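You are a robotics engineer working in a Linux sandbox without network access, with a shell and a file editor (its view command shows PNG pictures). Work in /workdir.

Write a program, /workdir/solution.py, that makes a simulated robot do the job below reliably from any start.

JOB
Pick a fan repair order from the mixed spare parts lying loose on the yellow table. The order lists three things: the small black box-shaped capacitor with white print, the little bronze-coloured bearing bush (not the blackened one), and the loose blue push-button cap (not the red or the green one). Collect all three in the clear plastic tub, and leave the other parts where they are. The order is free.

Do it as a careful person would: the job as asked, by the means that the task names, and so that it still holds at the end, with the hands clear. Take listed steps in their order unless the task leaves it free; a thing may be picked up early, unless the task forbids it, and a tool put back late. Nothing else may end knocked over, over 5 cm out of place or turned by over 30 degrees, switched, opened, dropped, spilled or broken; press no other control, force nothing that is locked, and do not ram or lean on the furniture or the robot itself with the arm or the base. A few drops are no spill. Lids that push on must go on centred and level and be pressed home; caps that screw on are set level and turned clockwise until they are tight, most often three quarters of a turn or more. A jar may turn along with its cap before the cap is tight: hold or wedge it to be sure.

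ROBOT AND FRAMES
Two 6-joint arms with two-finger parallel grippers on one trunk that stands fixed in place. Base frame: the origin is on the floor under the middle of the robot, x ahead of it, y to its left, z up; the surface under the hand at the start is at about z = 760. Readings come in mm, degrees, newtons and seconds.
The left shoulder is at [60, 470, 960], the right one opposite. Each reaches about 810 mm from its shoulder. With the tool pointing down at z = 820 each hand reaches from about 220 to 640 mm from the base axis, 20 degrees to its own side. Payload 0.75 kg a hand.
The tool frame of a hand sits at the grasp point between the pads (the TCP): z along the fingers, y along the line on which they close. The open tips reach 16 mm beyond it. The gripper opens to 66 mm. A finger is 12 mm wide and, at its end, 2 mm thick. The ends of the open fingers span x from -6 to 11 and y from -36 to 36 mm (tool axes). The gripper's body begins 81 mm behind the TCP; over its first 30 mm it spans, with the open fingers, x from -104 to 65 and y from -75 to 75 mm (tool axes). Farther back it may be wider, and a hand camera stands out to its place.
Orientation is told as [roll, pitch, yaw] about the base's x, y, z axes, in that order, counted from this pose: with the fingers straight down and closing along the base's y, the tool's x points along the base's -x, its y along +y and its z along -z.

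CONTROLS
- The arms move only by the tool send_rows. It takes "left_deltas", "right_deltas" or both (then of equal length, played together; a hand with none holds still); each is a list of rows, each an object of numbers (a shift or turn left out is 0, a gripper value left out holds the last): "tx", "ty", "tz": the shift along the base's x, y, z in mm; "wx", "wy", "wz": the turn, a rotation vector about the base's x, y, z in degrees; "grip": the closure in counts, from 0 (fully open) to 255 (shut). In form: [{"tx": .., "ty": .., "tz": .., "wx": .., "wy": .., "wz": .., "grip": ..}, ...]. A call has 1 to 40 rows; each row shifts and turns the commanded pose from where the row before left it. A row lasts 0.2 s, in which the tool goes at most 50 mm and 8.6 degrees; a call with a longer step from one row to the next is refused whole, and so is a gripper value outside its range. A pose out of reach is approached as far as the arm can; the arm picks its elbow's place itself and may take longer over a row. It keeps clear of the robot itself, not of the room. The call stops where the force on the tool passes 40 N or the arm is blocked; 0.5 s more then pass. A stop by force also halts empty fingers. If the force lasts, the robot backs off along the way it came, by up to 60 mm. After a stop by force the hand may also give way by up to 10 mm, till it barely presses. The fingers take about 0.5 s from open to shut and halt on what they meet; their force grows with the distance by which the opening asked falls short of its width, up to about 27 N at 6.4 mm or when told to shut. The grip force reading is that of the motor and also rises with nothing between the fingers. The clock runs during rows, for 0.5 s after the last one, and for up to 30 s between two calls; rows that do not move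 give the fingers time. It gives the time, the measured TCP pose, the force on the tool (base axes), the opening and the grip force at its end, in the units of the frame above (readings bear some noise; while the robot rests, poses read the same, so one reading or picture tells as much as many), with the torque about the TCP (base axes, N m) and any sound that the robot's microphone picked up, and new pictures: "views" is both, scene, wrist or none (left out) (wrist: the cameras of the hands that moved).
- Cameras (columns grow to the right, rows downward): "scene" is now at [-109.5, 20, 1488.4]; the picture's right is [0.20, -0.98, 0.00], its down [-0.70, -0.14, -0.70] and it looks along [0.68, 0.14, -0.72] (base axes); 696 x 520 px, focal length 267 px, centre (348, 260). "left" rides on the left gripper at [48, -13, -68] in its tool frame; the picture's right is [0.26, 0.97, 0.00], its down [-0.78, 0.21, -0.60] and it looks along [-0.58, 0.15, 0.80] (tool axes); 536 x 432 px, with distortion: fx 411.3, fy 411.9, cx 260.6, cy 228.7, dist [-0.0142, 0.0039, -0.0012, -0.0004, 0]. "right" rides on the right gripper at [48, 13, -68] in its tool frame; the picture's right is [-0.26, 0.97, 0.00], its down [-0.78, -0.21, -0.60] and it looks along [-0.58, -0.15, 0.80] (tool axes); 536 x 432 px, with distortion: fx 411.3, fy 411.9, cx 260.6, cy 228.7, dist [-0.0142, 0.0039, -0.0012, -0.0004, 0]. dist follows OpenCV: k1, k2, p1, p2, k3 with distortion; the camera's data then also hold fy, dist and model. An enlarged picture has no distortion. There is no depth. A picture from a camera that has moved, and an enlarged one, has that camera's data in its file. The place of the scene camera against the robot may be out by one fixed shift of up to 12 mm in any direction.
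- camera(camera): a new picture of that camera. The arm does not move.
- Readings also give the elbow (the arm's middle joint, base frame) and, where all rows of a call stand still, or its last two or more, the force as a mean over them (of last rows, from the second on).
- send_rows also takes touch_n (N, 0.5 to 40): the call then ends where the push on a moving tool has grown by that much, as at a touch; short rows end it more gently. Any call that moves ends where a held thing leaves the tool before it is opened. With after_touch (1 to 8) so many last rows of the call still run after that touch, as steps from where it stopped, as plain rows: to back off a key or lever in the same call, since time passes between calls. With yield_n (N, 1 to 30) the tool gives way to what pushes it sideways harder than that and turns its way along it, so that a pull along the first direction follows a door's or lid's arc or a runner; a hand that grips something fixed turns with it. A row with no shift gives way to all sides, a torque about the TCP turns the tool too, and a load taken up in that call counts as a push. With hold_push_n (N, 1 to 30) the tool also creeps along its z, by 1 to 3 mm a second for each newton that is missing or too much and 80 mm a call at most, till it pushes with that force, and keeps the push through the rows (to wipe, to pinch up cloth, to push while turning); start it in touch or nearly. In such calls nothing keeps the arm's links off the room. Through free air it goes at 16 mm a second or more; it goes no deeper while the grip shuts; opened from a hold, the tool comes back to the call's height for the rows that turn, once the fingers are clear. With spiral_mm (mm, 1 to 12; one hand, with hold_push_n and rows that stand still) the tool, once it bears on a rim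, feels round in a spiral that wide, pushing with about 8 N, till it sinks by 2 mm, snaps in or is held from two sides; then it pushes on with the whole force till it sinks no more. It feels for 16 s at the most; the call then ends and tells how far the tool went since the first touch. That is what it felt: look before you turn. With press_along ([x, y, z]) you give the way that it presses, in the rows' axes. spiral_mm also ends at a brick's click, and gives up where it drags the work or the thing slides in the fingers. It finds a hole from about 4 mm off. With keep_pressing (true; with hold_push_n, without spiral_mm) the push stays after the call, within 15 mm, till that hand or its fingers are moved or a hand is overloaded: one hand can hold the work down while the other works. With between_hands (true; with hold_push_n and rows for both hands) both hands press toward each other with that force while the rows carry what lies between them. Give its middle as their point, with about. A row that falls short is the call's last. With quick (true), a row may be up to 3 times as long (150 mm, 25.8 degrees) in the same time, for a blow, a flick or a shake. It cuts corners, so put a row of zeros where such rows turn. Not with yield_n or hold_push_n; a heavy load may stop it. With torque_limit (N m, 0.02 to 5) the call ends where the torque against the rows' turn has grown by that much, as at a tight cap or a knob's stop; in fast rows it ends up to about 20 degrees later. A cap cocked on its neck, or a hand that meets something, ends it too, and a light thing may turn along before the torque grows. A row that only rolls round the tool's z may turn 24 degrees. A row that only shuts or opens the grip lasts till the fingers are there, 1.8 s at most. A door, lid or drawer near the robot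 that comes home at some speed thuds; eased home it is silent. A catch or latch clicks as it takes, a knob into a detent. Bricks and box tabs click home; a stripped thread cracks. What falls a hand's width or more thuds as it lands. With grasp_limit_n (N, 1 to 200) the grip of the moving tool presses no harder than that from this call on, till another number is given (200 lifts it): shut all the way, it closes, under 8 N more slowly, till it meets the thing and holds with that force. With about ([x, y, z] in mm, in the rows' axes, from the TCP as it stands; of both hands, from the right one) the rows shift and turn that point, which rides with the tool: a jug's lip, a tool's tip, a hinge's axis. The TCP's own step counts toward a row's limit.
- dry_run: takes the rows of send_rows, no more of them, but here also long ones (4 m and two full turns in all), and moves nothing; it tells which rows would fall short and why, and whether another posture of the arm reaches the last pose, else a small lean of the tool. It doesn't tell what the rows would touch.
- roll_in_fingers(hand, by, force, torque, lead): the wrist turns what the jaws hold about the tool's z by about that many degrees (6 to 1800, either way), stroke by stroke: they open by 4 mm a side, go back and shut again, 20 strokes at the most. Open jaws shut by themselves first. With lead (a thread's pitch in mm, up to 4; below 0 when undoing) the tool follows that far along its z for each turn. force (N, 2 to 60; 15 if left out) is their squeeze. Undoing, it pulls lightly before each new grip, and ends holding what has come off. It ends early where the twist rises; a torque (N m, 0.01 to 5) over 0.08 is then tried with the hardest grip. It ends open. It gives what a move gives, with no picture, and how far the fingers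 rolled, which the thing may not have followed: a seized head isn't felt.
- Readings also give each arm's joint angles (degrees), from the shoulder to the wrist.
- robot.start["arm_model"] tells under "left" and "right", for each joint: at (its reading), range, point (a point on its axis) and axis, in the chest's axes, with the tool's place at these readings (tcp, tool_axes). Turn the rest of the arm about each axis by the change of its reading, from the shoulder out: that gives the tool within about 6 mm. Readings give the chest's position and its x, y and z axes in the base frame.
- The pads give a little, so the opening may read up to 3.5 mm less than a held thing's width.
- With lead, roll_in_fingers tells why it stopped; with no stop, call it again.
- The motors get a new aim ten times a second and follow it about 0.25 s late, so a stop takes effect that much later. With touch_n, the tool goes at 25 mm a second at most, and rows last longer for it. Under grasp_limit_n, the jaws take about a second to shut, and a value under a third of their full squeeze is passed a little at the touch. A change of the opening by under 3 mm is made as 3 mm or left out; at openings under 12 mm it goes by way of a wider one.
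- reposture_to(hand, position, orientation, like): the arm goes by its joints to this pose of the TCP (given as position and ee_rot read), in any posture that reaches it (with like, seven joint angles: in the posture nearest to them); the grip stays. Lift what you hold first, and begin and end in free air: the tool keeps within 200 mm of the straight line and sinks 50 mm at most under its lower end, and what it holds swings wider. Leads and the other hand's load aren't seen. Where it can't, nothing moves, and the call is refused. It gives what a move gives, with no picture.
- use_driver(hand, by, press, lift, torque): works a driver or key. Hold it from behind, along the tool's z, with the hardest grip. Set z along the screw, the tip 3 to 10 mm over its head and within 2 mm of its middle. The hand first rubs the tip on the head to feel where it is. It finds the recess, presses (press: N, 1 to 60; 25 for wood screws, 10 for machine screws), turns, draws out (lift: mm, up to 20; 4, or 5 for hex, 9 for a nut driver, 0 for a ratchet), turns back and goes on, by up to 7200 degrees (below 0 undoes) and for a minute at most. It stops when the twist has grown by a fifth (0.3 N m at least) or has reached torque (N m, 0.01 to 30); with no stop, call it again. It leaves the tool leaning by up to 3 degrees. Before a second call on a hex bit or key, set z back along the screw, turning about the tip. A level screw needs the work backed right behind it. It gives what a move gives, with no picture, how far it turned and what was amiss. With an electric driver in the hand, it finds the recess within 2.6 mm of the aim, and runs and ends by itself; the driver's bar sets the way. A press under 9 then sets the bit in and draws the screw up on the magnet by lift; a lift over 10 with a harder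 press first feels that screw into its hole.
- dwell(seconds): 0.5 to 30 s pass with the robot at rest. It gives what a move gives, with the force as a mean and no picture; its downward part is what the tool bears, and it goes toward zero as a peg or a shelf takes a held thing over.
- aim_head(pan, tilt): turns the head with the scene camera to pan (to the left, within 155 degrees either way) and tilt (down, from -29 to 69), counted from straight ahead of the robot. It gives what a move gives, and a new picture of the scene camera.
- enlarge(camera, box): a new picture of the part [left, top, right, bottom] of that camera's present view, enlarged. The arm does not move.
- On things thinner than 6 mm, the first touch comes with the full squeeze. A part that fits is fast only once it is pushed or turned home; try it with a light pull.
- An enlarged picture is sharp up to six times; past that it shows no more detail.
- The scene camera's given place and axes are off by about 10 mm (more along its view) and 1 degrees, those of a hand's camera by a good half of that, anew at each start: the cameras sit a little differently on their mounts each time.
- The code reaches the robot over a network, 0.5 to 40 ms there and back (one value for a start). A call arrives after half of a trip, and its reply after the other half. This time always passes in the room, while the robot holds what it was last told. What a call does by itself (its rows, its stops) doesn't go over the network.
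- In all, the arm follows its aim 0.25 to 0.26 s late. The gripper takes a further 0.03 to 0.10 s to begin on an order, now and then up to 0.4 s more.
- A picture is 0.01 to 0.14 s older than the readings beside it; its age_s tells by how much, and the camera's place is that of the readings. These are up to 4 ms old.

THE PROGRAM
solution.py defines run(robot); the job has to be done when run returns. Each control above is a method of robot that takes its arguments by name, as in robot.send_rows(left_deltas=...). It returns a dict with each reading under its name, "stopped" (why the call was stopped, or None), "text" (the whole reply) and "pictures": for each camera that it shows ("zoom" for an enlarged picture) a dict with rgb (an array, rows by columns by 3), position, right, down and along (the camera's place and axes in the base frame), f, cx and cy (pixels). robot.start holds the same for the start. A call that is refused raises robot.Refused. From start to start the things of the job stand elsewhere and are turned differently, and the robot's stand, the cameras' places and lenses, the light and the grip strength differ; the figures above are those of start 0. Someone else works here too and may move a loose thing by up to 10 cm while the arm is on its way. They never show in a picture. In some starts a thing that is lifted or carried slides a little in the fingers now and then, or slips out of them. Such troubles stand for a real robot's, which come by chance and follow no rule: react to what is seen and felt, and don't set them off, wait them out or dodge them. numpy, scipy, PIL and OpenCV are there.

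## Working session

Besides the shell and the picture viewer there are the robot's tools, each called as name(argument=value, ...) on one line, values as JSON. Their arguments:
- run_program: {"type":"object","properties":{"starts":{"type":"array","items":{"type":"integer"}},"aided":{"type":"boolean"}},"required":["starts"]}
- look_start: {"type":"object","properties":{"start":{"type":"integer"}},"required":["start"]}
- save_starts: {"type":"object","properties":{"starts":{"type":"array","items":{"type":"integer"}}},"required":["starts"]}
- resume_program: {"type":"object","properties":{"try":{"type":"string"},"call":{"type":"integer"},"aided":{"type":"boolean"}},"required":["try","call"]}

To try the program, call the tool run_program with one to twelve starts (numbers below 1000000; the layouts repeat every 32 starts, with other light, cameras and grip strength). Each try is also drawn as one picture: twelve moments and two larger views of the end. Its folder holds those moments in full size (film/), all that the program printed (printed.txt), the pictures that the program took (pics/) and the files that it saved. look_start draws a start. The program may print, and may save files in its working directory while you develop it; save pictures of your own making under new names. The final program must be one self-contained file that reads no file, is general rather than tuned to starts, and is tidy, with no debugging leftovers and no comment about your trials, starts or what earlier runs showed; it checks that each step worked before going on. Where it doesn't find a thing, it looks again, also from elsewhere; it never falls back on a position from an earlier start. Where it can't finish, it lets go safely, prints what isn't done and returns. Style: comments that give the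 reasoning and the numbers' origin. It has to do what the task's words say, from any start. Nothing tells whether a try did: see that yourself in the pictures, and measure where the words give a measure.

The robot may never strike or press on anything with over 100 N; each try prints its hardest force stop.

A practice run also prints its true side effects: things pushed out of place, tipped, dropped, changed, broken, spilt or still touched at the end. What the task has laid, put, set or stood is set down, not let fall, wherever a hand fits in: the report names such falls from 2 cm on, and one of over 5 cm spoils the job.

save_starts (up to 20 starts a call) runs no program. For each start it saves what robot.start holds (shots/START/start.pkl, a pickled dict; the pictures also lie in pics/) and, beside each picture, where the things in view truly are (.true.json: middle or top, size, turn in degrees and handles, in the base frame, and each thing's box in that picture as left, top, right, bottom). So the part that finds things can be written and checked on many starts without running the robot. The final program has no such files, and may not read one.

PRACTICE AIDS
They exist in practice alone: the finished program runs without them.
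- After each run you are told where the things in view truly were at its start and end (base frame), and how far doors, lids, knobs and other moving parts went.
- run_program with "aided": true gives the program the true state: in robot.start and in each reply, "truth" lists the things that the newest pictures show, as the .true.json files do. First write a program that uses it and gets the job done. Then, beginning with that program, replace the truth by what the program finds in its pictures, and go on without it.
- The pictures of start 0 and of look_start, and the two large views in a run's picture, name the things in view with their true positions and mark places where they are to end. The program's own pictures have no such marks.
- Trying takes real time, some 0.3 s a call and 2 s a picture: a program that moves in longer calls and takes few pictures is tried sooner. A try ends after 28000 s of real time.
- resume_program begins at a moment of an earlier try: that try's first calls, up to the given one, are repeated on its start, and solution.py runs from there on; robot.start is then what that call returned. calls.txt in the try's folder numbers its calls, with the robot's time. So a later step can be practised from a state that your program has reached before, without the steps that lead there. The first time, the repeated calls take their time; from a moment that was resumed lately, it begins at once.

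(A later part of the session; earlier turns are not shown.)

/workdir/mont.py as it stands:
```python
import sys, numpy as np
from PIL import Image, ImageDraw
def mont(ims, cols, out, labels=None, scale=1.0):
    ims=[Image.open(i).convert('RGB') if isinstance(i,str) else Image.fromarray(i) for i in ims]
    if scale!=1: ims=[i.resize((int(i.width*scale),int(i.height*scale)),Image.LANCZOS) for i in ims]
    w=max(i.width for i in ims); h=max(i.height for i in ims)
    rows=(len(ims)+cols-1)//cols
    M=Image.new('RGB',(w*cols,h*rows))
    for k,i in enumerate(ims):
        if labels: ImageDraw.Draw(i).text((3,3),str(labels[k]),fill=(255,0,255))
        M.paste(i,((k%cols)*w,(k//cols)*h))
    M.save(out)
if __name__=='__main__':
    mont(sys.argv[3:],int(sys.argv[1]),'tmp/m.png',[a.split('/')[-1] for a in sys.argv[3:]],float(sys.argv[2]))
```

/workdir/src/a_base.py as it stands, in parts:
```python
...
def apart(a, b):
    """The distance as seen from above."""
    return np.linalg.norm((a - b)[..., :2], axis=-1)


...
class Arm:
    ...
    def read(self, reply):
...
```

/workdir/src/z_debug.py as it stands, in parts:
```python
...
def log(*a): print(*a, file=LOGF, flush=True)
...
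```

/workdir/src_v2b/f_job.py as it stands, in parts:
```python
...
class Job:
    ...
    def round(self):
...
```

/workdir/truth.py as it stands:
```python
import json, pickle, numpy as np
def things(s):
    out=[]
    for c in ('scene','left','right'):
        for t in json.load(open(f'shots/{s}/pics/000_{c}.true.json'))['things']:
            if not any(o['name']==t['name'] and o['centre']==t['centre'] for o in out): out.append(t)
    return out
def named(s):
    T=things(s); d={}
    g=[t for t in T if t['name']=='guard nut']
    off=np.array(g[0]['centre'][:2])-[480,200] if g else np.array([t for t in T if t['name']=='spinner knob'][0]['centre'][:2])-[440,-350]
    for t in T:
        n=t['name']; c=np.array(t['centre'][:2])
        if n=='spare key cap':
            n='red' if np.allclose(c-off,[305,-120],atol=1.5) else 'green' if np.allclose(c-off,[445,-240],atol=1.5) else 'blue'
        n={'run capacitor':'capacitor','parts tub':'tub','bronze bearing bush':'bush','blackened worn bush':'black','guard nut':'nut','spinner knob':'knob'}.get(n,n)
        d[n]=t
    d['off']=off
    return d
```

```bash
cd /workdir && for s in 356 324; do echo "#### $s"; L=runs/024_start$s/log.txt; awk '/== pick/{n++} n==1' $L | grep -v calib | sed -E 's/ -> None//; s/ sq[-0-9.]+//' | awk '/== make_way/{exit} {print}' | cut -c1-190 | tail -n +4; done
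```

```text
#### 356
  plan None
  plan right c5 at [ 259.7 -409.1  761. ] yaw 299 lean 0 open 55 room 13.4 loose 50.0
 r go [ 245.1 -382.8  886. ] 299.0 0 [ 244.6 -382.7  887.4] err [-0.5  0.1  1.4] w66.0 F [11.7  4.   0.2] yaw -61 lean 0 q [ 24. -21. 143.   0.  58.  85.]
 r go [ 250.2 -392.   851. ] 299.0 0 [ 250.1 -392.8  853.9] err [-0.1 -0.8  2.9] w66.0 F [-0.1  1.8  7.8] yaw -61 lean -0 q [ 21. -16. 146.   0.  49.  82.]
   #4 ['capacit [ 259.3 -400.9] y22 m0.89']
  plan right c4 at [ 259.7 -409.   761. ] yaw 292 lean 0 open 55 room 13.2 loose 50.0
      . [ 250.1 -393.1  853. ] w55.0 F [ 0.  -0.2  7.3] lead [ 0.2  0.6 -0.  -0.2 -0.5  0.3]
 r open_to 55.0 [ 250.1 -393.1  853. ] err  w55.0 F [ 0.  -0.2  7.3] yaw -61 lean -0 q [ 21. -15. 146.   0.  49.  82.]
 r go [ 255.9 -392.6  816. ] 292.3 0 [ 255.7 -393.   817.2] err [-0.2 -0.4  1.2] w55.0 F [0.8 1.2 8. ] yaw -68 lean -0 q [ 21.  -8. 148.   0.  39.  88.]
   rec #5 ['capacit [ 259.9 -409. ] y28 m1.07', 'red cap [ 306.7 -225.2] y0 m0.94', 'green c [ 447.4 -348.1] y0 m0.94']
   #6 ['capacit [ 260.1 -401.6] y26 m1.05']
 r go [ 260.1 -401.6  786. ] 292.3 0 [ 260.2 -401.5  786.8] err [0.1 0.2 0.8] w55.0 F [0.1 2.3 7.6] yaw -68 lean -0 q [ 18.  -0. 150.   0.  30.  86.]
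   #7 ['capacit [ 260.7 -400.4] y22 m1.00']
      . [ 260.2 -401.3  785.9] w55.0 F [ 4.5  0.9 -6. ] lead [ 0.4 -1.  -0.2 -0.4 -0.1  0.6]
      . [ 262.  -399.9  785.8] w55.0 F [ 7.9  0.6 -2. ] lead [ 0.4 -0.8 -0.2 -0.3  0.2  0.5]
      . [ 261.5 -399.6  785.8] w55.0 F [ 5.2  0.1 -5.8] lead [ 0.1 -0.8 -0.2 -0.   0.5 -0.1]
      . [ 260.8 -399.9  785.9] w55.0 F [ 5.   2.7 -5.9] lead [-0.4 -0.7 -0.3  0.2  0.7 -0.3]
 r align [ 260.7 -400.4  761. ] [ 260.8 -399.9  785.9] err [ 0.2  0.5 24.9] w55.0 F [ 5.   2.7 -5.9] yaw -67 lean 0 q [ 19.  -0. 150.  -0.  30.  86.]
      . [ 262.5 -399.6  785. ] w55.0 F [-2.5  0.6  8. ] lead [-0.3  0.1 -0.2  0.1 -0.2 -0.1]
      . [ 263.2 -399.8  782.8] w55.0 F [-2.  -0.6  5.5] lead [-0.2  0.2 -0.2  0.1  0.1 -0.2]
      . [ 262.6 -400.2  780.6] w55.0 F [-2.6  0.6  6.6] lead [-0.2  0.3 -0.2  0.2 -0.3 -0.2]
      . [ 262.2 -400.2  777.4] w55.0 F [-2.3  0.6  7.6] lead [-0.2  0.1 -0.2  0.2 -0.  -0.3]
      . [ 262.4 -400.1  775.3] w55.0 F [-3.   1.3  7.8] lead [-0.1  0.2 -0.2  0.  -0.3 -0.1]
      . [ 263.  -399.8  773.1] w55.0 F [ 0.1 -2.   6.3] lead [-0.2  0.2 -0.2  0.2  0.  -0.5]
      . [ 262.5 -399.9  770.6] w55.0 F [-0.5  0.3  7.6] lead [-0.1  0.3 -0.3  0.  -0.  -0.2]
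      . [ 263.  -399.6  767.6] w55.0 F [ 1.4 -0.7  7.7] lead [-0.1  0.1 -0.2  0.   0.1 -0.2]
      . [ 262.7 -399.6  765.6] w55.0 F [-0.9  0.5  6.7] lead [-0.2  0.3 -0.3  0.  -0.2 -0.3]
      . [ 263.2 -399.5  762.9] w55.0 F [0.2 1.8 7.9] lead [-0.1  0.2 -0.3  0.   0.2 -0.3]
      . [ 263.  -399.7  760.4] w55.0 F [-1.9  0.7 11.7] lead [-0.1  0.2 -0.3  0.  -0.1 -0.1]
      . [ 263.1 -399.8  759.8] w55.4 F [0.3 3.3 8.9] lead [-0.1  0.7 -0.3  0.  -0.5 -0.2]
      . [ 263.2 -399.9  759.3] w55.2 F [-8.  -2.6 33.5] lead [-0.   1.3 -0.4  0.  -0.7 -0.2]
      . [ 263.2 -399.8  759.3] w55.2 F [-7.9 -1.6  9.9] lead [-0.1 -0.8 -0.4  0.  -0.7 -0.2]
 r lower [ 260.7 -400.4  747. ] -> True [ 263.2 -399.8  759.3] err [ 2.5  0.6 12.3] w55.2 F [-7.9 -1.6  9.9] yaw -67 lean 0 q [ 18.   7. 150.  -0.  23.  86.]
   #8 ['capacit [ 261.2 -400.2] y24 m1.00']
  STAT touch capacitor z 759.3 lean 0 off [-0.4 -2. ] m1.00
      . [ 262.9 -400.   759.4] w54.6 F [-8.7 -2.   7.6] lead [-0.  -0.7 -0.5  0.  -0.5 -0.3]
   TEXT 
      . [ 261.4 -400.9  759.7] w58.3 F [3.9 1.1 1.3] lead None
 r open_to 55.0 [ 261.4 -400.9  759.7] err  w58.3 F [3.9 1.1 1.3] yaw -67 lean 0 q [ 18.   7. 150.   0.  23.  85.]
!! TROUBLE pick stopped in row 1 (right hand): the force on the tool passed its limit at 55 N (the readings are from after the stop); the commanded pose is now the measured one
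#### 324
  plan None
  plan right c9 at [ 248.1 -426.9  761. ] yaw 117 lean 14 open 55 room 13.4 loose 50.0
 r go [ 273.2 -475.8  886. ] 117.1 14 [ 275.4 -476.7  887.7] err [ 2.2 -0.9  1.7] w65.9 F [-9.8  3.9 -2.5] yaw 117 lean 14 q [ -12.  -13.  137.   12.   65. -135.]
 r go [ 264.4 -458.7  851. ] 117.1 14 [ 264.7 -460.3  851.9] err [ 0.2 -1.6  0.9] w65.9 F [ 1.6 -1.5  7.2] yaw 117 lean 13 q [  -8.  -10.  142.   13.   56. -134.]
   #4 ['capacit [ 263.7 -399.8] y25 m1.05', 'red cap [ 317. -217.] y0 m0.75']
  plan right c3 at [ 248.7 -428.   761. ] yaw 295 lean 0 open 55 room 12.6 loose 50.0
      . [ 264.4 -459.2  850.2] w54.9 F [0.5 2.7 6.5] lead [ 0.2 -0.1 -0.1  0.1  0.1  0.5]
 r open_to 55.0 [ 264.4 -459.2  850.2] err  w54.9 F [0.5 2.7 6.5] yaw 117 lean 14 q [  -8.   -9.  143.   14.   55. -134.]
 r go [ 259.9 -391.6  816. ] 295.2 0 [ 262.9 -390.8  817.3] err [3.  0.8 1.3] w54.9 F [-7.4 -4.4  4.9] yaw -65 lean 0 q [ 21.  -6. 147.  -0.  39.  86.]
   rec #5 ['capacit [ 248.9 -428.3] y28 m1.08', 'red cap [ 296.2 -242.7] y0 m0.93', 'green c [ 438.2 -367.9] y0 m0.93']
   #6 ['capacit [ 259.4 -400.5] y24 m0.87']
 r go [ 259.4 -400.5  786. ] 295.2 0 [ 260.2 -399.9  787.5] err [0.8 0.6 1.5] w54.9 F [1.7 1.6 7.3] yaw -65 lean -0 q [ 18.  -0. 149.   0.  31.  83.]
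   #7 ['capacit [ 260.3 -400.5] y22 m0.95']
 r align [ 260.3 -400.5  761. ] [ 260.2 -399.9  787.5] err [-0.2  0.5 26.5] w54.9 F [1.7 1.6 7.3] yaw -65 lean -0 q [ 18.  -0. 149.   0.  31.  83.]
      . [ 260.2 -400.6  783.8] w54.9 F [2.1 2.3 7.8] lead [-0.1 -0.   0.1  0.1 -0.1  0. ]
      . [ 260.6 -400.5  782.3] w54.9 F [ 0.2 -0.2  7.5] lead [-0.1  0.2  0.1  0.1 -0.4  0. ]
      . [ 260.8 -400.5  779.5] w54.9 F [2.7 0.5 7.7] lead [-0.   0.2  0.1  0.1 -0.2  0. ]
      . [ 261.  -400.4  777. ] w54.9 F [1.3 0.9 8.4] lead [-0.   0.2  0.   0.1 -0.1  0. ]
      . [ 261.7 -400.3  774.6] w54.9 F [1.3 1.3 7.3] lead [ 0.   0.3  0.   0.  -0.   0.1]
      . [ 261.3 -400.4  772.1] w54.9 F [0.9 0.7 7.6] lead [ 0.   0.3 -0.   0.1 -0.1 -0. ]
      . [ 261.5 -400.4  769.3] w54.9 F [2.  1.4 7.3] lead [ 0.1  0.2 -0.   0.1 -0.1 -0. ]
      . [ 261.6 -400.2  767.4] w54.9 F [1.6 0.9 6.9] lead [ 0.   0.4 -0.   0.1 -0.2 -0.1]
      . [ 261.3 -400.4  764.9] w54.9 F [ 3.  -0.1  8. ] lead [ 0.1  0.4 -0.1  0.1 -0.  -0.1]
      . [ 261.5 -400.4  762. ] w54.9 F [1.4 1.3 7.9] lead [ 0.1  0.3 -0.2  0.1  0.  -0. ]
      . [ 261.6 -400.3  759.9] w54.5 F [ 0.3 -2.5 13.2] lead [ 0.1  0.4 -0.2  0.1 -0.2 -0. ]
      . [ 262.1 -400.2  759.7] w54.1 F [-6.9 -1.5 31.6] lead [ 0.2  1.1 -0.2  0.  -0.5  0.1]
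      . [ 262.  -400.1  759.7] w54.1 F [0.8 0.3 1.7] lead [ 0.2 -0.8 -0.2 -0.2 -0.5  0.4]
 r lower [ 260.3 -400.5  747. ] -> True [ 262.  -400.1  759.7] err [ 1.6  0.4 12.7] w54.1 F [0.8 0.3 1.7] yaw -65 lean -0 q [ 18.   7. 150.   0.  23.  83.]
   #8 ['capacit [ 261.8 -400.5] y25 m1.02']
  STAT touch capacitor z 759.7 lean -0 off [ 0.3 -0.3] m1.02
      . [ 261.4 -400.4  759.8] w52.4 F [-2.9 -0.3  0.3] lead [ 0.3 -0.7 -0.4 -0.2 -0.5  0.2]
      . [ 260.8 -401.2  760. ] w55.3 F [-2.8 -1.8 -1.8] lead [ 0.3 -0.5 -0.5  0.  -0.4  0.1]
 r open_to 55.0 [ 260.8 -401.2  760. ] err  w55.3 F [-2.8 -1.8 -1.8] yaw -65 lean -0 q [ 18.   7. 150.   0.  23.  83.]
!! TROUBLE pick the fingers did not close on the capacitor
```

```bash
cd /workdir && cat > t31.py <<'EOF'
exec(open('lib.py').read())
import re
rows=[]
for d in sorted(sum([glob.glob(f'runs/{r}_*') for r in sys.argv[1:]],[])):
    L=open(d+'/log.txt').read().split('\n'); steps=[]; stage=None
    for i,l in enumerate(L):
        if l.startswith('=='): stage=l.split()[1]
        m=re.match(r'      \. \[(.*?)\] w(\S+) F \[(.*?)\]',l)
        if m: steps.append((np.array(m[1].split(),float),float(m[3].split()[2])))
        elif re.match(r' [lr] lower',l) and 'True' in l and len(steps)>4:
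            sh=np.array([60,470*(1 if l[1]=='l' else -1),960]); base=np.median([s[1] for s in steps[:-2]])
            nxt=' '.join(L[i+1:i+9]); rows.append((apart(steps[-1][0],sh),stage,steps[-2][1]-base,steps[-1][0][2]-steps[-2][0][2],len(steps),'TROUBLE' in nxt,d[5:])); steps=[]
        elif re.match(r' [lr] ',l): steps=[]
rows.sort()
for a,b in ((0,240),(240,280),(280,320),(320,360),(360,420),(420,500),(500,800)):
    for st in ('pick','deliver'):
        P=[r for r in rows if a<=r[0]<b and (r[1]=='pick')==(st=='pick')]
        if P: print(f'reach {a}-{b} {st}: n {len(P)} push median {np.median([r[2] for r in P]):.1f} max {max(r[2] for r in P):.1f}, over 12: {sum(r[2]>12 for r in P)}, rise after {np.median([r[3] for r in P]):.1f} max {max(r[3] for r in P):.1f}; troubles {[(r[6],round(r[2])) for r in P if r[5]]}')
EOF
python3 t31.py 012 013 016 018 021 024
```

```text
reach 0-240 pick: n 7 push median 19.0 max 25.9, over 12: 7, rise after 0.0 max 0.1; troubles [('012_start54', 25), ('024_start324', 24), ('024_start356', 26)]
reach 240-280 pick: n 3 push median 14.6 max 15.9, over 12: 3, rise after -0.1 max 0.0; troubles [('016_start116', 13)]
reach 280-320 pick: n 2 push median 9.7 max 11.7, over 12: 0, rise after 0.0 max 0.1; troubles []
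reach 320-360 pick: n 8 push median 9.4 max 13.7, over 12: 1, rise after -0.1 max 0.1; troubles [('012_start54', 8)]
reach 360-420 pick: n 14 push median 8.1 max 12.7, over 12: 1, rise after 0.0 max 0.1; troubles []
reach 420-500 pick: n 32 push median 6.7 max 10.8, over 12: 0, rise after 0.0 max 0.5; troubles [('013_start7', 7), ('013_start7', 5), ('013_start7', 7)]
reach 420-500 deliver: n 8 push median 5.7 max 7.7, over 12: 0, rise after 0.0 max 1.0; troubles []
reach 500-800 pick: n 63 push median 6.1 max 8.6, over 12: 0, rise after 0.0 max 1.9; troubles [('018_start123', 4)]
reach 500-800 deliver: n 91 push median 4.8 max 9.0, over 12: 0, rise after 0.0 max 0.9; troubles []
```

```bash
cd /workdir && ls && cat src/a_base.py
```

```text
__pycache__
build.sh
col.py
ed.py
ends.py
err1.py
fault_slip.py
fault_tab.py
fing.py
fing2.py
fing3.py
fing4.py
kin.py
lag.py
lib.py
mont.py
old
ov.py
pics
rep.sh
runs
shots
show5.py
solution.py
src
src_v1
src_v2
src_v2b
src_v3a
src_v3b
src_v4
src_v5
start0
t1.py
t10.py
t11.py
t12.py
t13.py
t14.py
t15.py
t16.py
t17.py
t18.py
t19.py
t2.py
t20.py
t21.py
t22.py
t23.py
t24.py
t25.py
t26.py
t27.py
t28.py
t29.py
t3.py
t30.py
t31.py
t4.py
t5.py
t6.py
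t7.py
t8.py
t9.py
tmp
truth.py
tubm.py
"""Picks a fan repair order: the capacitor, the bronze bush and the blue cap go into the clear tub.

The job runs in rounds. Each round surveys the table with the head camera and moves one part; the job is done when
a survey shows all three in the tub. The head camera only tells roughly where things are, so the hand's own camera
guides the fingers and heights are found by touch. A step that fails ends its round, and the next survey shows what
there is to deal with: a moved part, a moved tub, a part that has slipped out.

Lengths are in mm, angles in degrees and forces in N. Places are in the robot's base frame.
"""
import math
from collections import Counter
from dataclasses import dataclass, replace
from itertools import product

import cv2
import numpy as np
from scipy import ndimage, optimize
from scipy.spatial import distance
from scipy.spatial.transform import Rotation

TABLE_Z = 761.0  # the table top is at 760; fingertips that touch it read about 1 mm more
TIP = np.array([2.8, 0.0, 15.7])  # the middle of the fingers' ends, from the TCP in tool axes
WRIST = 216.0  # from the fingertips back to the wrist's pitch axis
PARK = np.array([330.0, 400.0, 990.0])  # here the left hand leaves the head camera a free view; the right mirrors it
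UP = np.array([0.0, 0.0, 1.0])
TOOL_DOWN = np.diag([-1.0, 1.0, -1.0])  # the tool's axes with the fingers straight down


class Trouble(Exception):
    """A step did not work out; the robot backs off and looks again."""


def turn(axes, degrees):
    return Rotation.from_euler(axes, degrees, degrees=True).as_matrix()


def turn_vector(rot):
    return Rotation.from_matrix(rot).as_rotvec(degrees=True)


def apart(a, b):
    """The distance as seen from above."""
    return np.linalg.norm((a - b)[..., :2], axis=-1)


def wrapped(degrees):
    return (degrees + 180) % 360 - 180


def heading(yaw):
    return np.array([np.cos(np.radians(yaw)), np.sin(np.radians(yaw)), 0.0])


def tool_axes(yaw, lean):
    """The hand faces along yaw and closes across it; lean swings the fingers forward from straight down."""
    return turn("yz", [-lean, yaw]) @ TOOL_DOWN


# ---------------------------------------------------------------------------------------------------------------
# Moving an arm
# ---------------------------------------------------------------------------------------------------------------

class Arm:
    """Places the fingertips of one arm to within a millimetre or two of a reading.

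    The joints are soft and have friction: a joint only starts once its command leads it by a certain angle, so plain
    rows end up to a centimetre off and small corrections are swallowed. Every move is therefore worked out in joint
    angles, each joint's lead is added, and the result is turned back into rows. `q` holds the joint angles as read
    and `aim` the commanded ones, or None while these are unknown (at first, and after a stop).
    """

    JOINTS = [0, 1, 3, 4, 5, 6]  # the model's joint 2 is fixed
    WAIST, SHOULDER, PITCH = 0, 1, 4  # places in `q`

    def __init__(self, robot, side):
        self.robot, self.side = robot, side
        self.model = {key: np.array(value, float) for key, value in robot.start["arm_model"][side].items()}
        self.chest = np.array(robot.start["chest position"])
        self.shoulder = self.chest + self.model["point"][1]
        self.outward = np.sign(self.shoulder[1])
        self.home = PARK * [1, self.outward, 1]
        self.read(robot.start)
        self.aim = None

    def forward(self, q):
        """The fingertips' place, the tool's axes and the Jacobian (per degree) at these joint angles."""
        rot, shift, axes, points = np.eye(3), self.chest, [], []
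        for j, angle in zip(self.JOINTS, q):
            axis, point = self.model["axis"][j], self.model["point"][j]
            axes.append(rot @ axis)
            points.append(rot @ point + shift)
            step = Rotation.from_rotvec(axis * (angle - self.model["at"][j]), degrees=True).as_matrix()
            shift, rot = shift + rot @ (point - step @ point), rot @ step
        tool = rot @ self.model["tool_axes"].T
        tip = rot @ self.model["tcp"] + shift + tool @ TIP
        jacobian = np.vstack([np.radians(np.cross(axes, tip - points)).T, np.transpose(axes)])
        return tip, tool, jacobian

    def inverse(self, tip, rot, q):
        """Joint angles near q for this pose. Newton steps of at most 15 degrees keep to the same posture."""
        for _ in range(30):
            at, tool, jacobian = self.forward(q)
            miss = np.r_[tip - at, turn_vector(rot @ tool.T)]
            if abs(miss).max() < 0.01:
                return q
            step = np.linalg.lstsq(jacobian, miss, rcond=None)[0]
            q = q + step * min(1.0, 15.0 / abs(step).max())
        raise Trouble(f"the {self.side} arm cannot reach {tip.round()}")

    def in_reach(self, tip, rot):
        """Draws a place in toward the shoulder until the wrist is at most 592 mm out; at 606 the arm is straight."""
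        wrist = tip - WRIST * rot[:, 2] - self.shoulder
        return tip - wrist * max(0.0, 1 - 592 / np.linalg.norm(wrist))

    def bearing(self, at):
        return np.degrees(np.arctan2(*(at - self.shoulder)[1::-1]))

    def unwound(self, yaw, at):
        """The yaw as counted within half a turn of the arm's own direction, which is as far as the wrist can roll."""
        return self.bearing(at) + wrapped(yaw - self.bearing(at))

    def read(self, reply):
        self.joints = reply[self.side + "_joint angles"]
        self.rot = turn("xyz", reply[self.side + "_ee_rot"]) @ TOOL_DOWN
        self.tip = reply[self.side + "_position"] + self.rot @ TIP
        self.yaw = self.unwound(np.degrees(np.arctan2(-self.rot[0, 1], self.rot[1, 1])), self.tip)
        self.lean = np.degrees(np.arcsin(self.rot[:, 2] @ heading(self.yaw)))
        # The model is only good to 6 mm, so it is given the angles at which it agrees with the pose as read.
        self.q = self.inverse(self.tip, self.rot, np.array(self.joints)[self.JOINTS])
        self.width = reply[self.side + "_width"]
        self.lift_force = reply[self.side + "_wrist_force"][2]

    def call(self, control, **arguments):
        """Runs a control. A stop (force, blocked arm, lost part) is a Trouble; it or a refusal leaves `aim` unknown."""
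        aim, self.aim = self.aim, None
        reply = control(**arguments)
        self.read(reply)
        if reply["stopped"]:
            raise Trouble(reply["stopped"])
        self.aim = aim

    def send(self, rows, **options):
        for first in range(0, len(rows), 40):  # a call takes 40 rows
            self.call(self.robot.send_rows, **{self.side + "_deltas": rows[first:first + 40]}, **options)

    def jump(self, tip, yaw=0.0, lean=0.0):
        """Goes to an absolute pose, which makes `aim` known. Only for free air: the tool may sink 50 mm on its way."""
        rot = tool_axes(yaw, lean)
        tip = self.in_reach(tip, rot)
        angles = Rotation.from_matrix(rot @ TOOL_DOWN).as_euler("xyz", degrees=True)
        self.call(self.robot.reposture_to, hand=self.side, position=(tip - rot @ TIP).tolist(),
                  orientation=angles.tolist(), like=self.joints)
        self.aim = self.inverse(tip, rot, self.q)

    def lead_band(self, tip):
        """The leads (command less reading) at which each joint just moves backward and forward, as measured on the arm.

        Shoulder and elbow bear the arm's weight, so their bands lie off zero; the shoulder's grows with the reach.
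        """
        return (np.array([-0.12, -0.5 - 0.004 * apart(tip, self.shoulder), -0.9, -0.1, -0.25, -0.15]),
                np.array([0.12, -0.1, 0.1, 0.1, 0.25, 0.15]))

    def steer(self, aims):
        """Takes the command through these joint angles, in rows within the limits of 50 mm and 8.6 degrees."""
        rows = []
        tip, rot, _ = self.forward(self.aim)
        for aim in aims:
            next_tip, next_rot, _ = self.forward(aim)
            shift = next_tip - tip - (next_rot - rot) @ TIP
            twist = turn_vector(next_rot @ rot.T)
            count = int(max(np.linalg.norm(shift) / 49, np.linalg.norm(twist) / 8.5)) + 1
            rows += [dict(zip(("tx", "ty", "tz", "wx", "wy", "wz"), (np.r_[shift, twist] / count).tolist()))] * count
            tip, rot = next_tip, next_rot
        self.aim = aims[-1]
        self.send(rows)

    def go(self, goal, yaw, lean, step=30.0):
        """Moves the fingertips in a straight line, by at most `step` mm and 7 degrees a row."""
        start, end = np.r_[self.tip, self.yaw, self.lean], np.r_[goal, self.unwound(yaw, goal), lean]
        way = end - start
        # The move eases in and out against overshoot: its middle is 30 % faster than its mean, its ends 30 % slower.
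        count = int(1.3 * max(np.linalg.norm(way[:3]) / step, np.linalg.norm(way[3:]) / 7)) + 1
        q, lead, aims = self.q, self.aim - self.q, []
        for k in np.arange(1, count + 1) / count:
            pose = start + way * (k - 0.3 * np.sin(2 * np.pi * k) / (2 * np.pi))
            rot = tool_axes(*pose[3:])
            tip = self.in_reach(pose[:3], rot)
            next_q = self.inverse(tip, rot, q)
            low, high = self.lead_band(tip)
            lead = np.where(next_q - q > 0.05, high, np.where(next_q - q < -0.05, low, np.clip(lead, low, high)))
            q = next_q
            aims.append(q + lead)
        if np.any(np.clip(aims, *self.model["range"][self.JOINTS].T) != aims):
            self.give_up("would pass a joint's limit")
        self.steer(aims)
        # The soft joints leave up to 10 mm and 5 degrees. Twice that means that the rows have fallen short.
        if np.linalg.norm(self.tip - tip) > 20 or np.linalg.norm(turn_vector(self.rot @ rot.T)) > 10:
            self.give_up("has not arrived")

    def give_up(self, reason):
        """Forgets the command, so that the arm next rises and goes to an absolute pose."""
        self.aim = None
        raise Trouble(f"the {self.side} arm {reason}")

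    def rise(self, height):
        """Lifts the fingertips straight up to at least this height over the table."""
        if self.aim is None:
            # From 100 mm up, a jump that sinks by 50 mm still clears the tub's rim.
            self.send([{"tz": max(TABLE_Z + 100 - self.tip[2], 0.0) / 5}] * 5)
            self.jump(self.tip + 10 * UP, self.yaw, self.lean)
        elif self.tip[2] < TABLE_Z + height - 5:
            self.go(np.r_[self.tip[:2], TABLE_Z + height], self.yaw, self.lean, step=15)

    def creep(self, sideways, down=0.0):
        """A step of a few mm. Waist and wrist pitch stick least and make it; the shoulder only joins in to go down."""
        joints = [self.WAIST, self.PITCH] + [self.SHOULDER] * (down > 0)
        count, step = len(joints), np.zeros(6)
        step[joints] = np.linalg.solve(self.forward(self.q)[2][:count, joints], np.r_[sideways[:2], -down][:count])
        # A joint that did not follow the last step keeps the lead it has built up, so its push grows step by step.
        old, (low, high) = self.aim - self.q, self.lead_band(self.tip)
        lead = np.where(step > 0.1, np.maximum(old, high), np.where(step < -0.1, np.minimum(old, low), old))
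        # At -0.3 the shoulder is about to sink; at -0.8, well inside its band, it holds and presses on nothing.
        lead[self.SHOULDER] = max(old[self.SHOULDER], -0.3) if down else -0.8
        self.steer([self.q + step + lead])

    def align(self, goal):
        """Brings the fingertips over the goal."""
        for _ in range(4):
            if apart(goal, self.tip) > 1.0:
                self.creep(goal - self.tip)

    def lower(self, goal):
        """Feels down toward the goal in steps of 2.5 mm, and tells whether the hand came to rest on something.

        Friction alone reads about 5 N, varies by 3 N and can hold the hand for a step or two. So a touch takes 12 N
        more while the hand still sinks, and the less the more steps it has stood still; four always count.
        """
        forces, stalls = [5.0], 0
        while self.tip[2] > goal[2] + 1.5:
            height = self.tip[2]
            self.creep(0.3 * (goal - self.tip), 2.5)
            stalls = stalls + 1 if height - self.tip[2] < 0.7 else 0
            if self.lift_force - np.median(forces) > (12, 4.5, 3, 2, -np.inf)[stalls]:
                self.creep(np.zeros(2))  # takes the push off again
                return True
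            forces.append(self.lift_force)
        return False

    def open_to(self, width):
        self.send([{"grip": float(np.clip(255 * (1 - width / 66), 0, 255))}])  # 0 counts are 66 mm, 255 are shut
```

```bash
cd /workdir && cat src/f_job.py && cat t31.py && cat build.sh
```

```text
# ---------------------------------------------------------------------------------------------------------------
# The job
# ---------------------------------------------------------------------------------------------------------------

ORDER = ("capacitor", "bronze bush", "blue cap")  # the biggest goes first, while the tub is empty
CARRY = 58.0  # the fingertips' height on their way: the tub's 40, and 18 for sag and for a part that hangs low
SQUEEZE_N = 15.0  # ample for parts of a few grams, and too little to harm the plastic cap
RELAY_COST = 25.0  # for putting a part down on the table for the other arm, in the units of Plan.cost
ROUNDS = 20  # three parts, up to three hand-overs and a last look make seven; the rest are for mishaps


def hover(plan, goal, height):
    """A place from which the goal is in view: the fingers leave the camera free about 17 degrees off their axis."""
    back = max(0.0, height - 25) * (np.tan(np.radians(plan.lean)) + 0.3)
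    return goal + height * UP - back * heading(plan.yaw)


class Job:
    def __init__(self, robot):
        self.robot = robot
        self.arms = [Arm(robot, side) for side in ("left", "right")]
        self.cameras = {arm: HandCamera(robot, arm) for arm in self.arms}
        # Tilted by 52 degrees, the head looks at the middle of the arms' reach.
        self.scene = View(robot.aim_head(pan=0, tilt=52)["pictures"]["scene"])
        self.edge = front_edge(self.scene)
        self.things = {}  # by name, placed as the head camera sees them
        self.clutter = np.zeros((0, 4))  # posts on all else that is not bare table
        self.offset = np.zeros(3)  # from the head camera's places to the arms', up to 45 mm; renewed at each look
        self.busy = None  # the arm that is over the table
        self.held = None  # the name of the part in its fingers
        self.plan = None  # what it is trying to do
        self.failed = []  # plans that have come to nothing
        self.doubts = []  # places where a grasp has come to nothing
        self.picks, self.relays = Counter(), Counter()  # how often each part was tried, and handed over

    # Looking

    def tile(self, y):
        """An enlarged view of a strip of the table, 480 mm wide and as deep as the arms reach."""
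        corners = np.array(list(product((190, 700), (y - 240, y + 240), (TABLE_Z, TABLE_Z + 40))))
        pixels = self.scene.project(corners)
        box = np.clip([pixels.min(axis=0), pixels.max(axis=0)], 0, self.scene.rgb.shape[1::-1]).ravel()
        return View(self.robot.enlarge(camera="scene", box=box.astype(int).tolist())["pictures"]["zoom"])

    def doubted(self, thing):
        """Each grasp that has failed at a place makes it less likely that the part is really there."""
        return replace(thing, match=thing.match - 0.06 * sum(apart(at, thing.at) < 12 for at in self.doubts))

    def recognise(self, views):
        found = [thing for view in views for thing in find_things(view) if thing.at[0] > self.edge - 15]
        things = told_apart(map(self.doubted, found))
        tub = find_tub(views, np.array([450, -100, TABLE_Z]), 400, range(0, 180, 4), cell=2)
        tub = find_tub(views, tub.at, 6, tub.yaw + np.arange(-3, 4), cell=1)
        if tub.match > 0.33:
            things["tub"] = tub
        return things

    def survey(self):
        """Finds everything anew. The strips overlap by more than the tub's length and span both arms' reach."""
        views = [self.tile(y) for y in (-400, -100, 200)]
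        self.things = self.recognise(views)
        if self.held:
            return  # an arm is still in the picture, and would pass for clutter
        if self.unseen():
            self.search()
        grid = table_grid(np.s_[190:760:10], np.s_[-650:451:10])
        known = sum(sample(grown(view.table, 5), view.project(grid)) for view in views) > 0
        for thing in self.things.values():
            known |= apart(grid, thing.at) < (110 if thing.name == "tub" else thing.shape.size.sum() / 2)
        # The height of unknown things cannot be seen; they are taken as 30 mm, a little over the tallest part.
        self.clutter = np.array([(x, y, 0, 30) for x, y, _ in grid[~known]]).reshape(-1, 4)

    def search(self):
        """Looks with the hand cameras for what the head camera misses: first over the tub, then all over the table."""
        tub = self.things.get("tub")
        spots = [np.array([x, y, TABLE_Z]) for y in (-30, -260, -500, 220) for x in (300, 430, 560)]
        for spot in ([tub.at + self.offset] if tub else []) + spots:
            arm = min(self.arms, key=lambda arm: apart(spot, arm.shoulder))
            if arm is not self.busy:
                self.stand_clear()
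            # From 170 mm up the camera's free view is 50 mm ahead of the fingers; beyond its reach the hand leans.
            self.busy, yaw, away = arm, arm.bearing(spot), apart(spot, arm.shoulder) - 50
            reach = np.clip(away, 220, 530)
            arm.go(np.r_[arm.shoulder[:2], TABLE_Z + 170] + reach * heading(yaw), yaw,
                   np.degrees(np.arctan2(away - reach, 200)), step=45)
            seen = self.recognise([self.cameras[arm].look()])
            shift = tub.at - seen["tub"].at if tub and "tub" in seen else -self.offset
            for name in self.unseen() & seen.keys():
                self.things[name] = replace(seen[name], at=seen[name].at + shift)
            if not self.unseen():
                break
        self.stand_clear()

    def unseen(self):
        return {*ORDER, "tub"} - self.things.keys()

    def collected(self, name):
        return {name, "tub"} <= self.things.keys() and inside(self.things["tub"], self.things[name].at)

    def missing(self):
        return [name for name in ORDER if not self.collected(name)]

    def compare(self, seen, limit):
        """Renews the offset from a thing that a hand camera has seen.

        A change beyond the limit means that the thing has been moved, unless it keeps coming up and the offset was
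        wrong. So it ends the round, but 15 mm of it are taken over.
        """
        change = (seen.at - self.things[seen.name].at - self.offset) * [1, 1, 0]
        size = np.linalg.norm(change)
        self.offset = self.offset + change * (15 / size if size > limit else 1)
        if size > limit:
            raise Trouble(f"the {seen.name} is not where it was")

    def identify(self, name):
        """Makes sure from close by which part this is, where it is and how it lies."""
        thing = self.things[name]
        seen = told_apart(find_things(self.cameras[self.busy].look())).get(name)
        if not seen:
            raise Trouble(f"the {name} is not in view")
        # If it stands taller than the head camera took it, it is that much nearer along that camera's line of sight.
        pixel = self.scene.project(thing.at + thing.shape.size[2] / 2 * UP)
        thing.at = np.r_[self.scene.on_plane(pixel, TABLE_Z + seen.shape.size[2] / 2)[:2], TABLE_Z]
        thing.shape, thing.yaw = seen.shape, seen.yaw
        self.compare(seen, 45)

    def sight(self, name):
        """Follows the identified part as the hand comes nearer. From look to look it seems to shift by under 15 mm."""
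        thing = self.things[name]
        near = [seen for seen in find_things(self.cameras[self.busy].look(), [name])
                if seen.shape is thing.shape and apart(seen.at, thing.at + self.offset) < 15]
        if not near:
            raise Trouble(f"the {name} is not where it was")
        self.compare(max(near, key=lambda seen: seen.match), 15)

    def sight_tub(self):
        """Finds the tub from just over its rim. So near, only an eighth of its lines need show.

        The hand may be up to 6 degrees off its reading, and a sideways tilt skews a leaning hand's flat view of the
        tub. So tilts about the fingertips are tried too; the largest has to match better by about 0.05.
        """
        arm, tub = self.busy, self.things["tub"]
        view, fits = self.cameras[arm].look(), []
        position, axes = view.position, view.axes
        for tilt in range(-6, 7, 3):
            rot = turn("zxz", [-arm.yaw, tilt, arm.yaw])
            view.position, view.axes = arm.tip + rot @ (position - arm.tip), axes @ rot.T
            fit = find_tub([view], tub.at + self.offset, 130, tub.yaw + np.arange(-6, 7, 2), range(-9, 10, 3),
                           least=0.12)
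            fits.append(replace(fit, match=fit.match - 0.0015 * tilt ** 2))
        seen = max(fits, key=lambda fit: fit.match)
        if seen.match < 0.4:
            raise Trouble("the tub is not in view")
        self.compare(seen, 30)

    def check_surroundings(self, name):
        """Someone may have moved things since the survey.

        The arm hides much now, so only a plain sighting counts, and only over 25 mm from the surveyed place.
        """
        views, tub = [self.tile(self.plan.at[1])], self.things["tub"]
        unmoved = find_tub(views, tub.at, 3, [tub.yaw], cell=1).match
        for other, thing in self.recognise(views).items():
            plain = thing.match > (max(0.42, unmoved + 0.15) if other == "tub" else 0.85)
            if plain and other != name and apart(thing.at, self.things.setdefault(other, thing).at) > 25:
                self.things[other] = thing
        if room(self.plan.hand_points(), self.planner(name).posts) < -2:
            raise Trouble(f"something has been put beside the {name}")

    # Planning

    def planner(self, name):
        posts, loose = [self.clutter], [np.zeros((0, 4))]
        for other in self.things.keys() - {name}:
            (loose if other in ORDER and self.collected(other) else posts).append(posts_of(self.things[other]))
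        return Planner(np.vstack(posts), np.vstack(loose), self.failed, self.offset)

    def plan_delivery(self, name, width):
        """For each arm: its way into the tub, or None where the other arm had better take over; and the cost."""
        plans = [self.planner(name).into_tub(arm, self.things["tub"], width) for arm in self.arms]
        costs = [plan.cost if plan else np.inf for plan in plans]
        if min(costs) == np.inf:
            raise Trouble("neither hand has room in the tub")
        relay = RELAY_COST * (1 + self.relays[name])  # so that no part is handed over again and again
        return {arm: (plan, cost) if cost <= other + relay else (None, other + relay)
                for arm, plan, cost, other in zip(self.arms, plans, costs, costs[::-1])}

    # Handling

    def pick(self, name):
        """Comes down in stages, with a new look at each, then grips the part and lifts it."""
        thing = self.things[name]
        self.picks[name] += 1
        delivery = self.plan_delivery(name, thing.shape.size[0] - 2)  # the pads give by up to 2 mm
        plans = filter(None, [self.planner(name).grasp(arm, thing) for arm in self.arms])
        plan = self.plan = min(plans, key=lambda plan: plan.cost + delivery[plan.arm][1], default=None)
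        if not plan:
            raise Trouble(f"neither hand can get at the {name}")
        arm = self.busy = plan.arm
        arm.go(hover(plan, plan.at + self.offset, 125), plan.yaw, plan.lean, step=45)
        arm.go(hover(plan, plan.at + self.offset, 90), plan.yaw, plan.lean)
        self.identify(name)
        plan = self.planner(name).grasp(arm, thing)
        if not plan:
            raise Trouble(f"there is no room for the fingers round the {name}")
        self.plan = plan
        arm.open_to(plan.opening)
        arm.go(hover(plan, plan.at + self.offset, 55), plan.yaw, plan.lean)  # still over everything on the table
        self.check_surroundings(name)
        self.sight(name)
        arm.go(plan.at + self.offset + (thing.shape.size[2] + 10) * UP, plan.yaw, plan.lean, step=15)
        for _ in range(3):
            self.sight(name)
            miss = apart(plan.at + self.offset, arm.tip)
            arm.align(plan.at + self.offset)
            if miss < 4:  # a correction this small needs no further look
                break
        # The table is felt within 14 mm of where it is read; a stop over 8 mm up is on something else.
        if not arm.lower(plan.at + self.offset - 14 * UP) or arm.tip[2] > TABLE_Z + 8:
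            raise Trouble(f"the fingers did not come down on the table beside the {name}")
        self.grip(name)
        arm.rise(CARRY)

    def grip(self, name):
        arm = self.busy
        arm.send([{"grip": 255}], grasp_limit_n=SQUEEZE_N)
        if not self.holding() or arm.width > self.plan.opening - 4:
            arm.open_to(self.plan.opening)
            raise Trouble(f"the fingers did not close on the {name}")
        self.held = name

    def holding(self):
        return self.busy.width > 6  # the thinnest part is 11 mm

    def carry(self, plan):
        arm = self.busy
        height = CARRY + 4 + 0.2 * max(plan.lean, arm.lean)  # a leaning hand sags more and has its camera lower
        arm.go(np.r_[(plan.at + self.offset)[:2], TABLE_Z + height], plan.yaw, plan.lean)
        if not self.holding():
            raise Trouble(f"the {self.held} has slipped out")

    def deliver(self):
        """Sets the held part down in the tub, or else within the other arm's easy reach of 520 mm."""
        arm = self.busy
        plan = self.plan = self.plan_delivery(self.held, arm.width)[arm][0] if "tub" in self.things else None
        if not plan:
            self.relays[self.held] += 1
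            self.put_on_table(next(other.shoulder for other in self.arms if other is not arm), 520)
            return
        for _ in range(3):
            self.carry(plan)
            self.sight_tub()
            if apart(plan.at + self.offset, arm.tip) < 6:  # near enough to creep the rest
                break
        self.set_down(plan)

    def put_on_table(self, near, slack):
        arm, tub = self.busy, self.things.get("tub")
        plan = self.plan = self.planner(self.held).onto_table(arm, tub, arm.width, self.edge, near, slack)
        if not plan:
            raise Trouble("there is no free spot on the table")
        self.carry(plan)
        self.set_down(plan)

    def set_down(self, plan):
        """Lowers the part until it rests, or to the planned height over the tub's 4 mm floor, and lets go."""
        arm, goal = self.busy, plan.at + self.offset
        arm.align(goal)
        hanging = goal[2] > TABLE_Z + 1
        touched = arm.lower(goal + (4 if hanging else -14) * UP)
        # Up to 28 mm the part rests on the floor or on another part; higher up, the hand has met the rim.
        if not (touched or hanging) or arm.tip[2] > max(TABLE_Z + 28, goal[2] + 8):
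            raise Trouble(f"the {self.held} did not come down on a floor")
        arm.open_to(arm.width + RELEASE)
        self.held = None

    def stand_clear(self):
        """Parks the empty hands: straight up out of the things, then rising on toward the side."""
        for arm in self.arms:
            if arm is self.busy:
                arm.rise(CARRY)
                arm.go(np.r_[(0.7 * arm.tip + 0.3 * arm.home)[:2], TABLE_Z + 170], arm.yaw, min(arm.lean, 25), step=45)
                arm.go(arm.home, 0, 0, step=45)
            if arm is self.busy or arm.aim is None:
                arm.jump(arm.home)  # an absolute pose, so that the rows' small errors do not add up
                arm.open_to(66)
        self.busy = None

    def make_way(self):
        """Clears the head camera's view. A part still in hand is held low over bare table, 280 mm to the side."""
        arm = self.busy
        if self.held:
            arm.rise(CARRY)  # by then, the fingers have shut if the part has slipped out
        if not (self.held and self.holding()):
            self.held = None
            self.stand_clear()
            return
        aside = np.array([400, arm.tip[1] + 280 * arm.outward, TABLE_Z])
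        plan = self.planner(self.held).onto_table(arm, None, arm.width, self.edge, aside, 0)
        if plan:
            self.carry(plan)

    def advance(self):
        """One round: surveys the table, and moves one part unless the job is done. Tells whether it is."""
        self.make_way()
        self.survey()
        if not self.held:
            if not self.missing():
                return True
            names = [name for name in self.missing() if name in self.things]
            if not names or "tub" not in self.things:
                self.doubts = []  # if it is nowhere else, a doubted thing may have been the part after all
                raise Trouble("cannot see the " + " and the ".join(sorted(self.unseen())))
            self.pick(min(names, key=lambda name: self.picks[name] // 4))  # after four tries, the next has its turn
        self.deliver()
        return False

    def let_go(self):
        """Puts down what is still held, parks the hands and takes a last look."""
        if self.held and self.holding():
            self.busy.rise(CARRY)
            self.put_on_table(self.busy.tip, 0)
        self.held = None
        self.stand_clear()
        self.survey()
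        return True

    def repeat(self, step, times):
        """Runs a step until it tells that it is done, and learns from each plan that fails on the way."""
        for _ in range(times):
            self.plan = None
            try:
                if step():
                    return True
            except (Trouble, self.robot.Refused) as trouble:
                print("Looking again:", trouble)
                if self.plan:
                    self.failed.append(self.plan)
                    if not self.plan.load:  # it was a grasp
                        self.doubts.append(self.plan.at)
        return False


def run(robot):
    job = Job(robot)
    if not job.repeat(job.advance, ROUNDS):
        job.repeat(job.let_go, 3)
    if job.missing():
        print("Not done. Not seen in the tub:", ", ".join(job.missing()))
    else:
        print("All three parts are in the tub.")
exec(open('lib.py').read())
import re
rows=[]
for d in sorted(sum([glob.glob(f'runs/{r}_*') for r in sys.argv[1:]],[])):
    L=open(d+'/log.txt').read().split('\n'); steps=[]; stage=None
    for i,l in enumerate(L):
        if l.startswith('=='): stage=l.split()[1]
        m=re.match(r'      \. \[(.*?)\] w(\S+) F \[(.*?)\]',l)
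        if m: steps.append((np.array(m[1].split(),float),float(m[3].split()[2])))
        elif re.match(r' [lr] lower',l) and 'True' in l and len(steps)>4:
            sh=np.array([60,470*(1 if l[1]=='l' else -1),960]); base=np.median([s[1] for s in steps[:-2]])
            nxt=' '.join(L[i+1:i+9]); rows.append((apart(steps[-1][0],sh),stage,steps[-2][1]-base,steps[-1][0][2]-steps[-2][0][2],len(steps),'TROUBLE' in nxt,d[5:])); steps=[]
        elif re.match(r' [lr] ',l): steps=[]
rows.sort()
for a,b in ((0,240),(240,280),(280,320),(320,360),(360,420),(420,500),(500,800)):
    for st in ('pick','deliver'):
        P=[r for r in rows if a<=r[0]<b and (r[1]=='pick')==(st=='pick')]
        if P: print(f'reach {a}-{b} {st}: n {len(P)} push median {np.median([r[2] for r in P]):.1f} max {max(r[2] for r in P):.1f}, over 12: {sum(r[2]>12 for r in P)}, rise after {np.median([r[3] for r in P]):.1f} max {max(r[3] for r in P):.1f}; troubles {[(r[6],round(r[2])) for r in P if r[5]]}')
cd /workdir; cat src/[a-h]_*.py > solution.py; [ "$1" = clean ] || cat src/z_debug.py >> solution.py; python3 -c "import ast;ast.parse(open('solution.py').read())"
```

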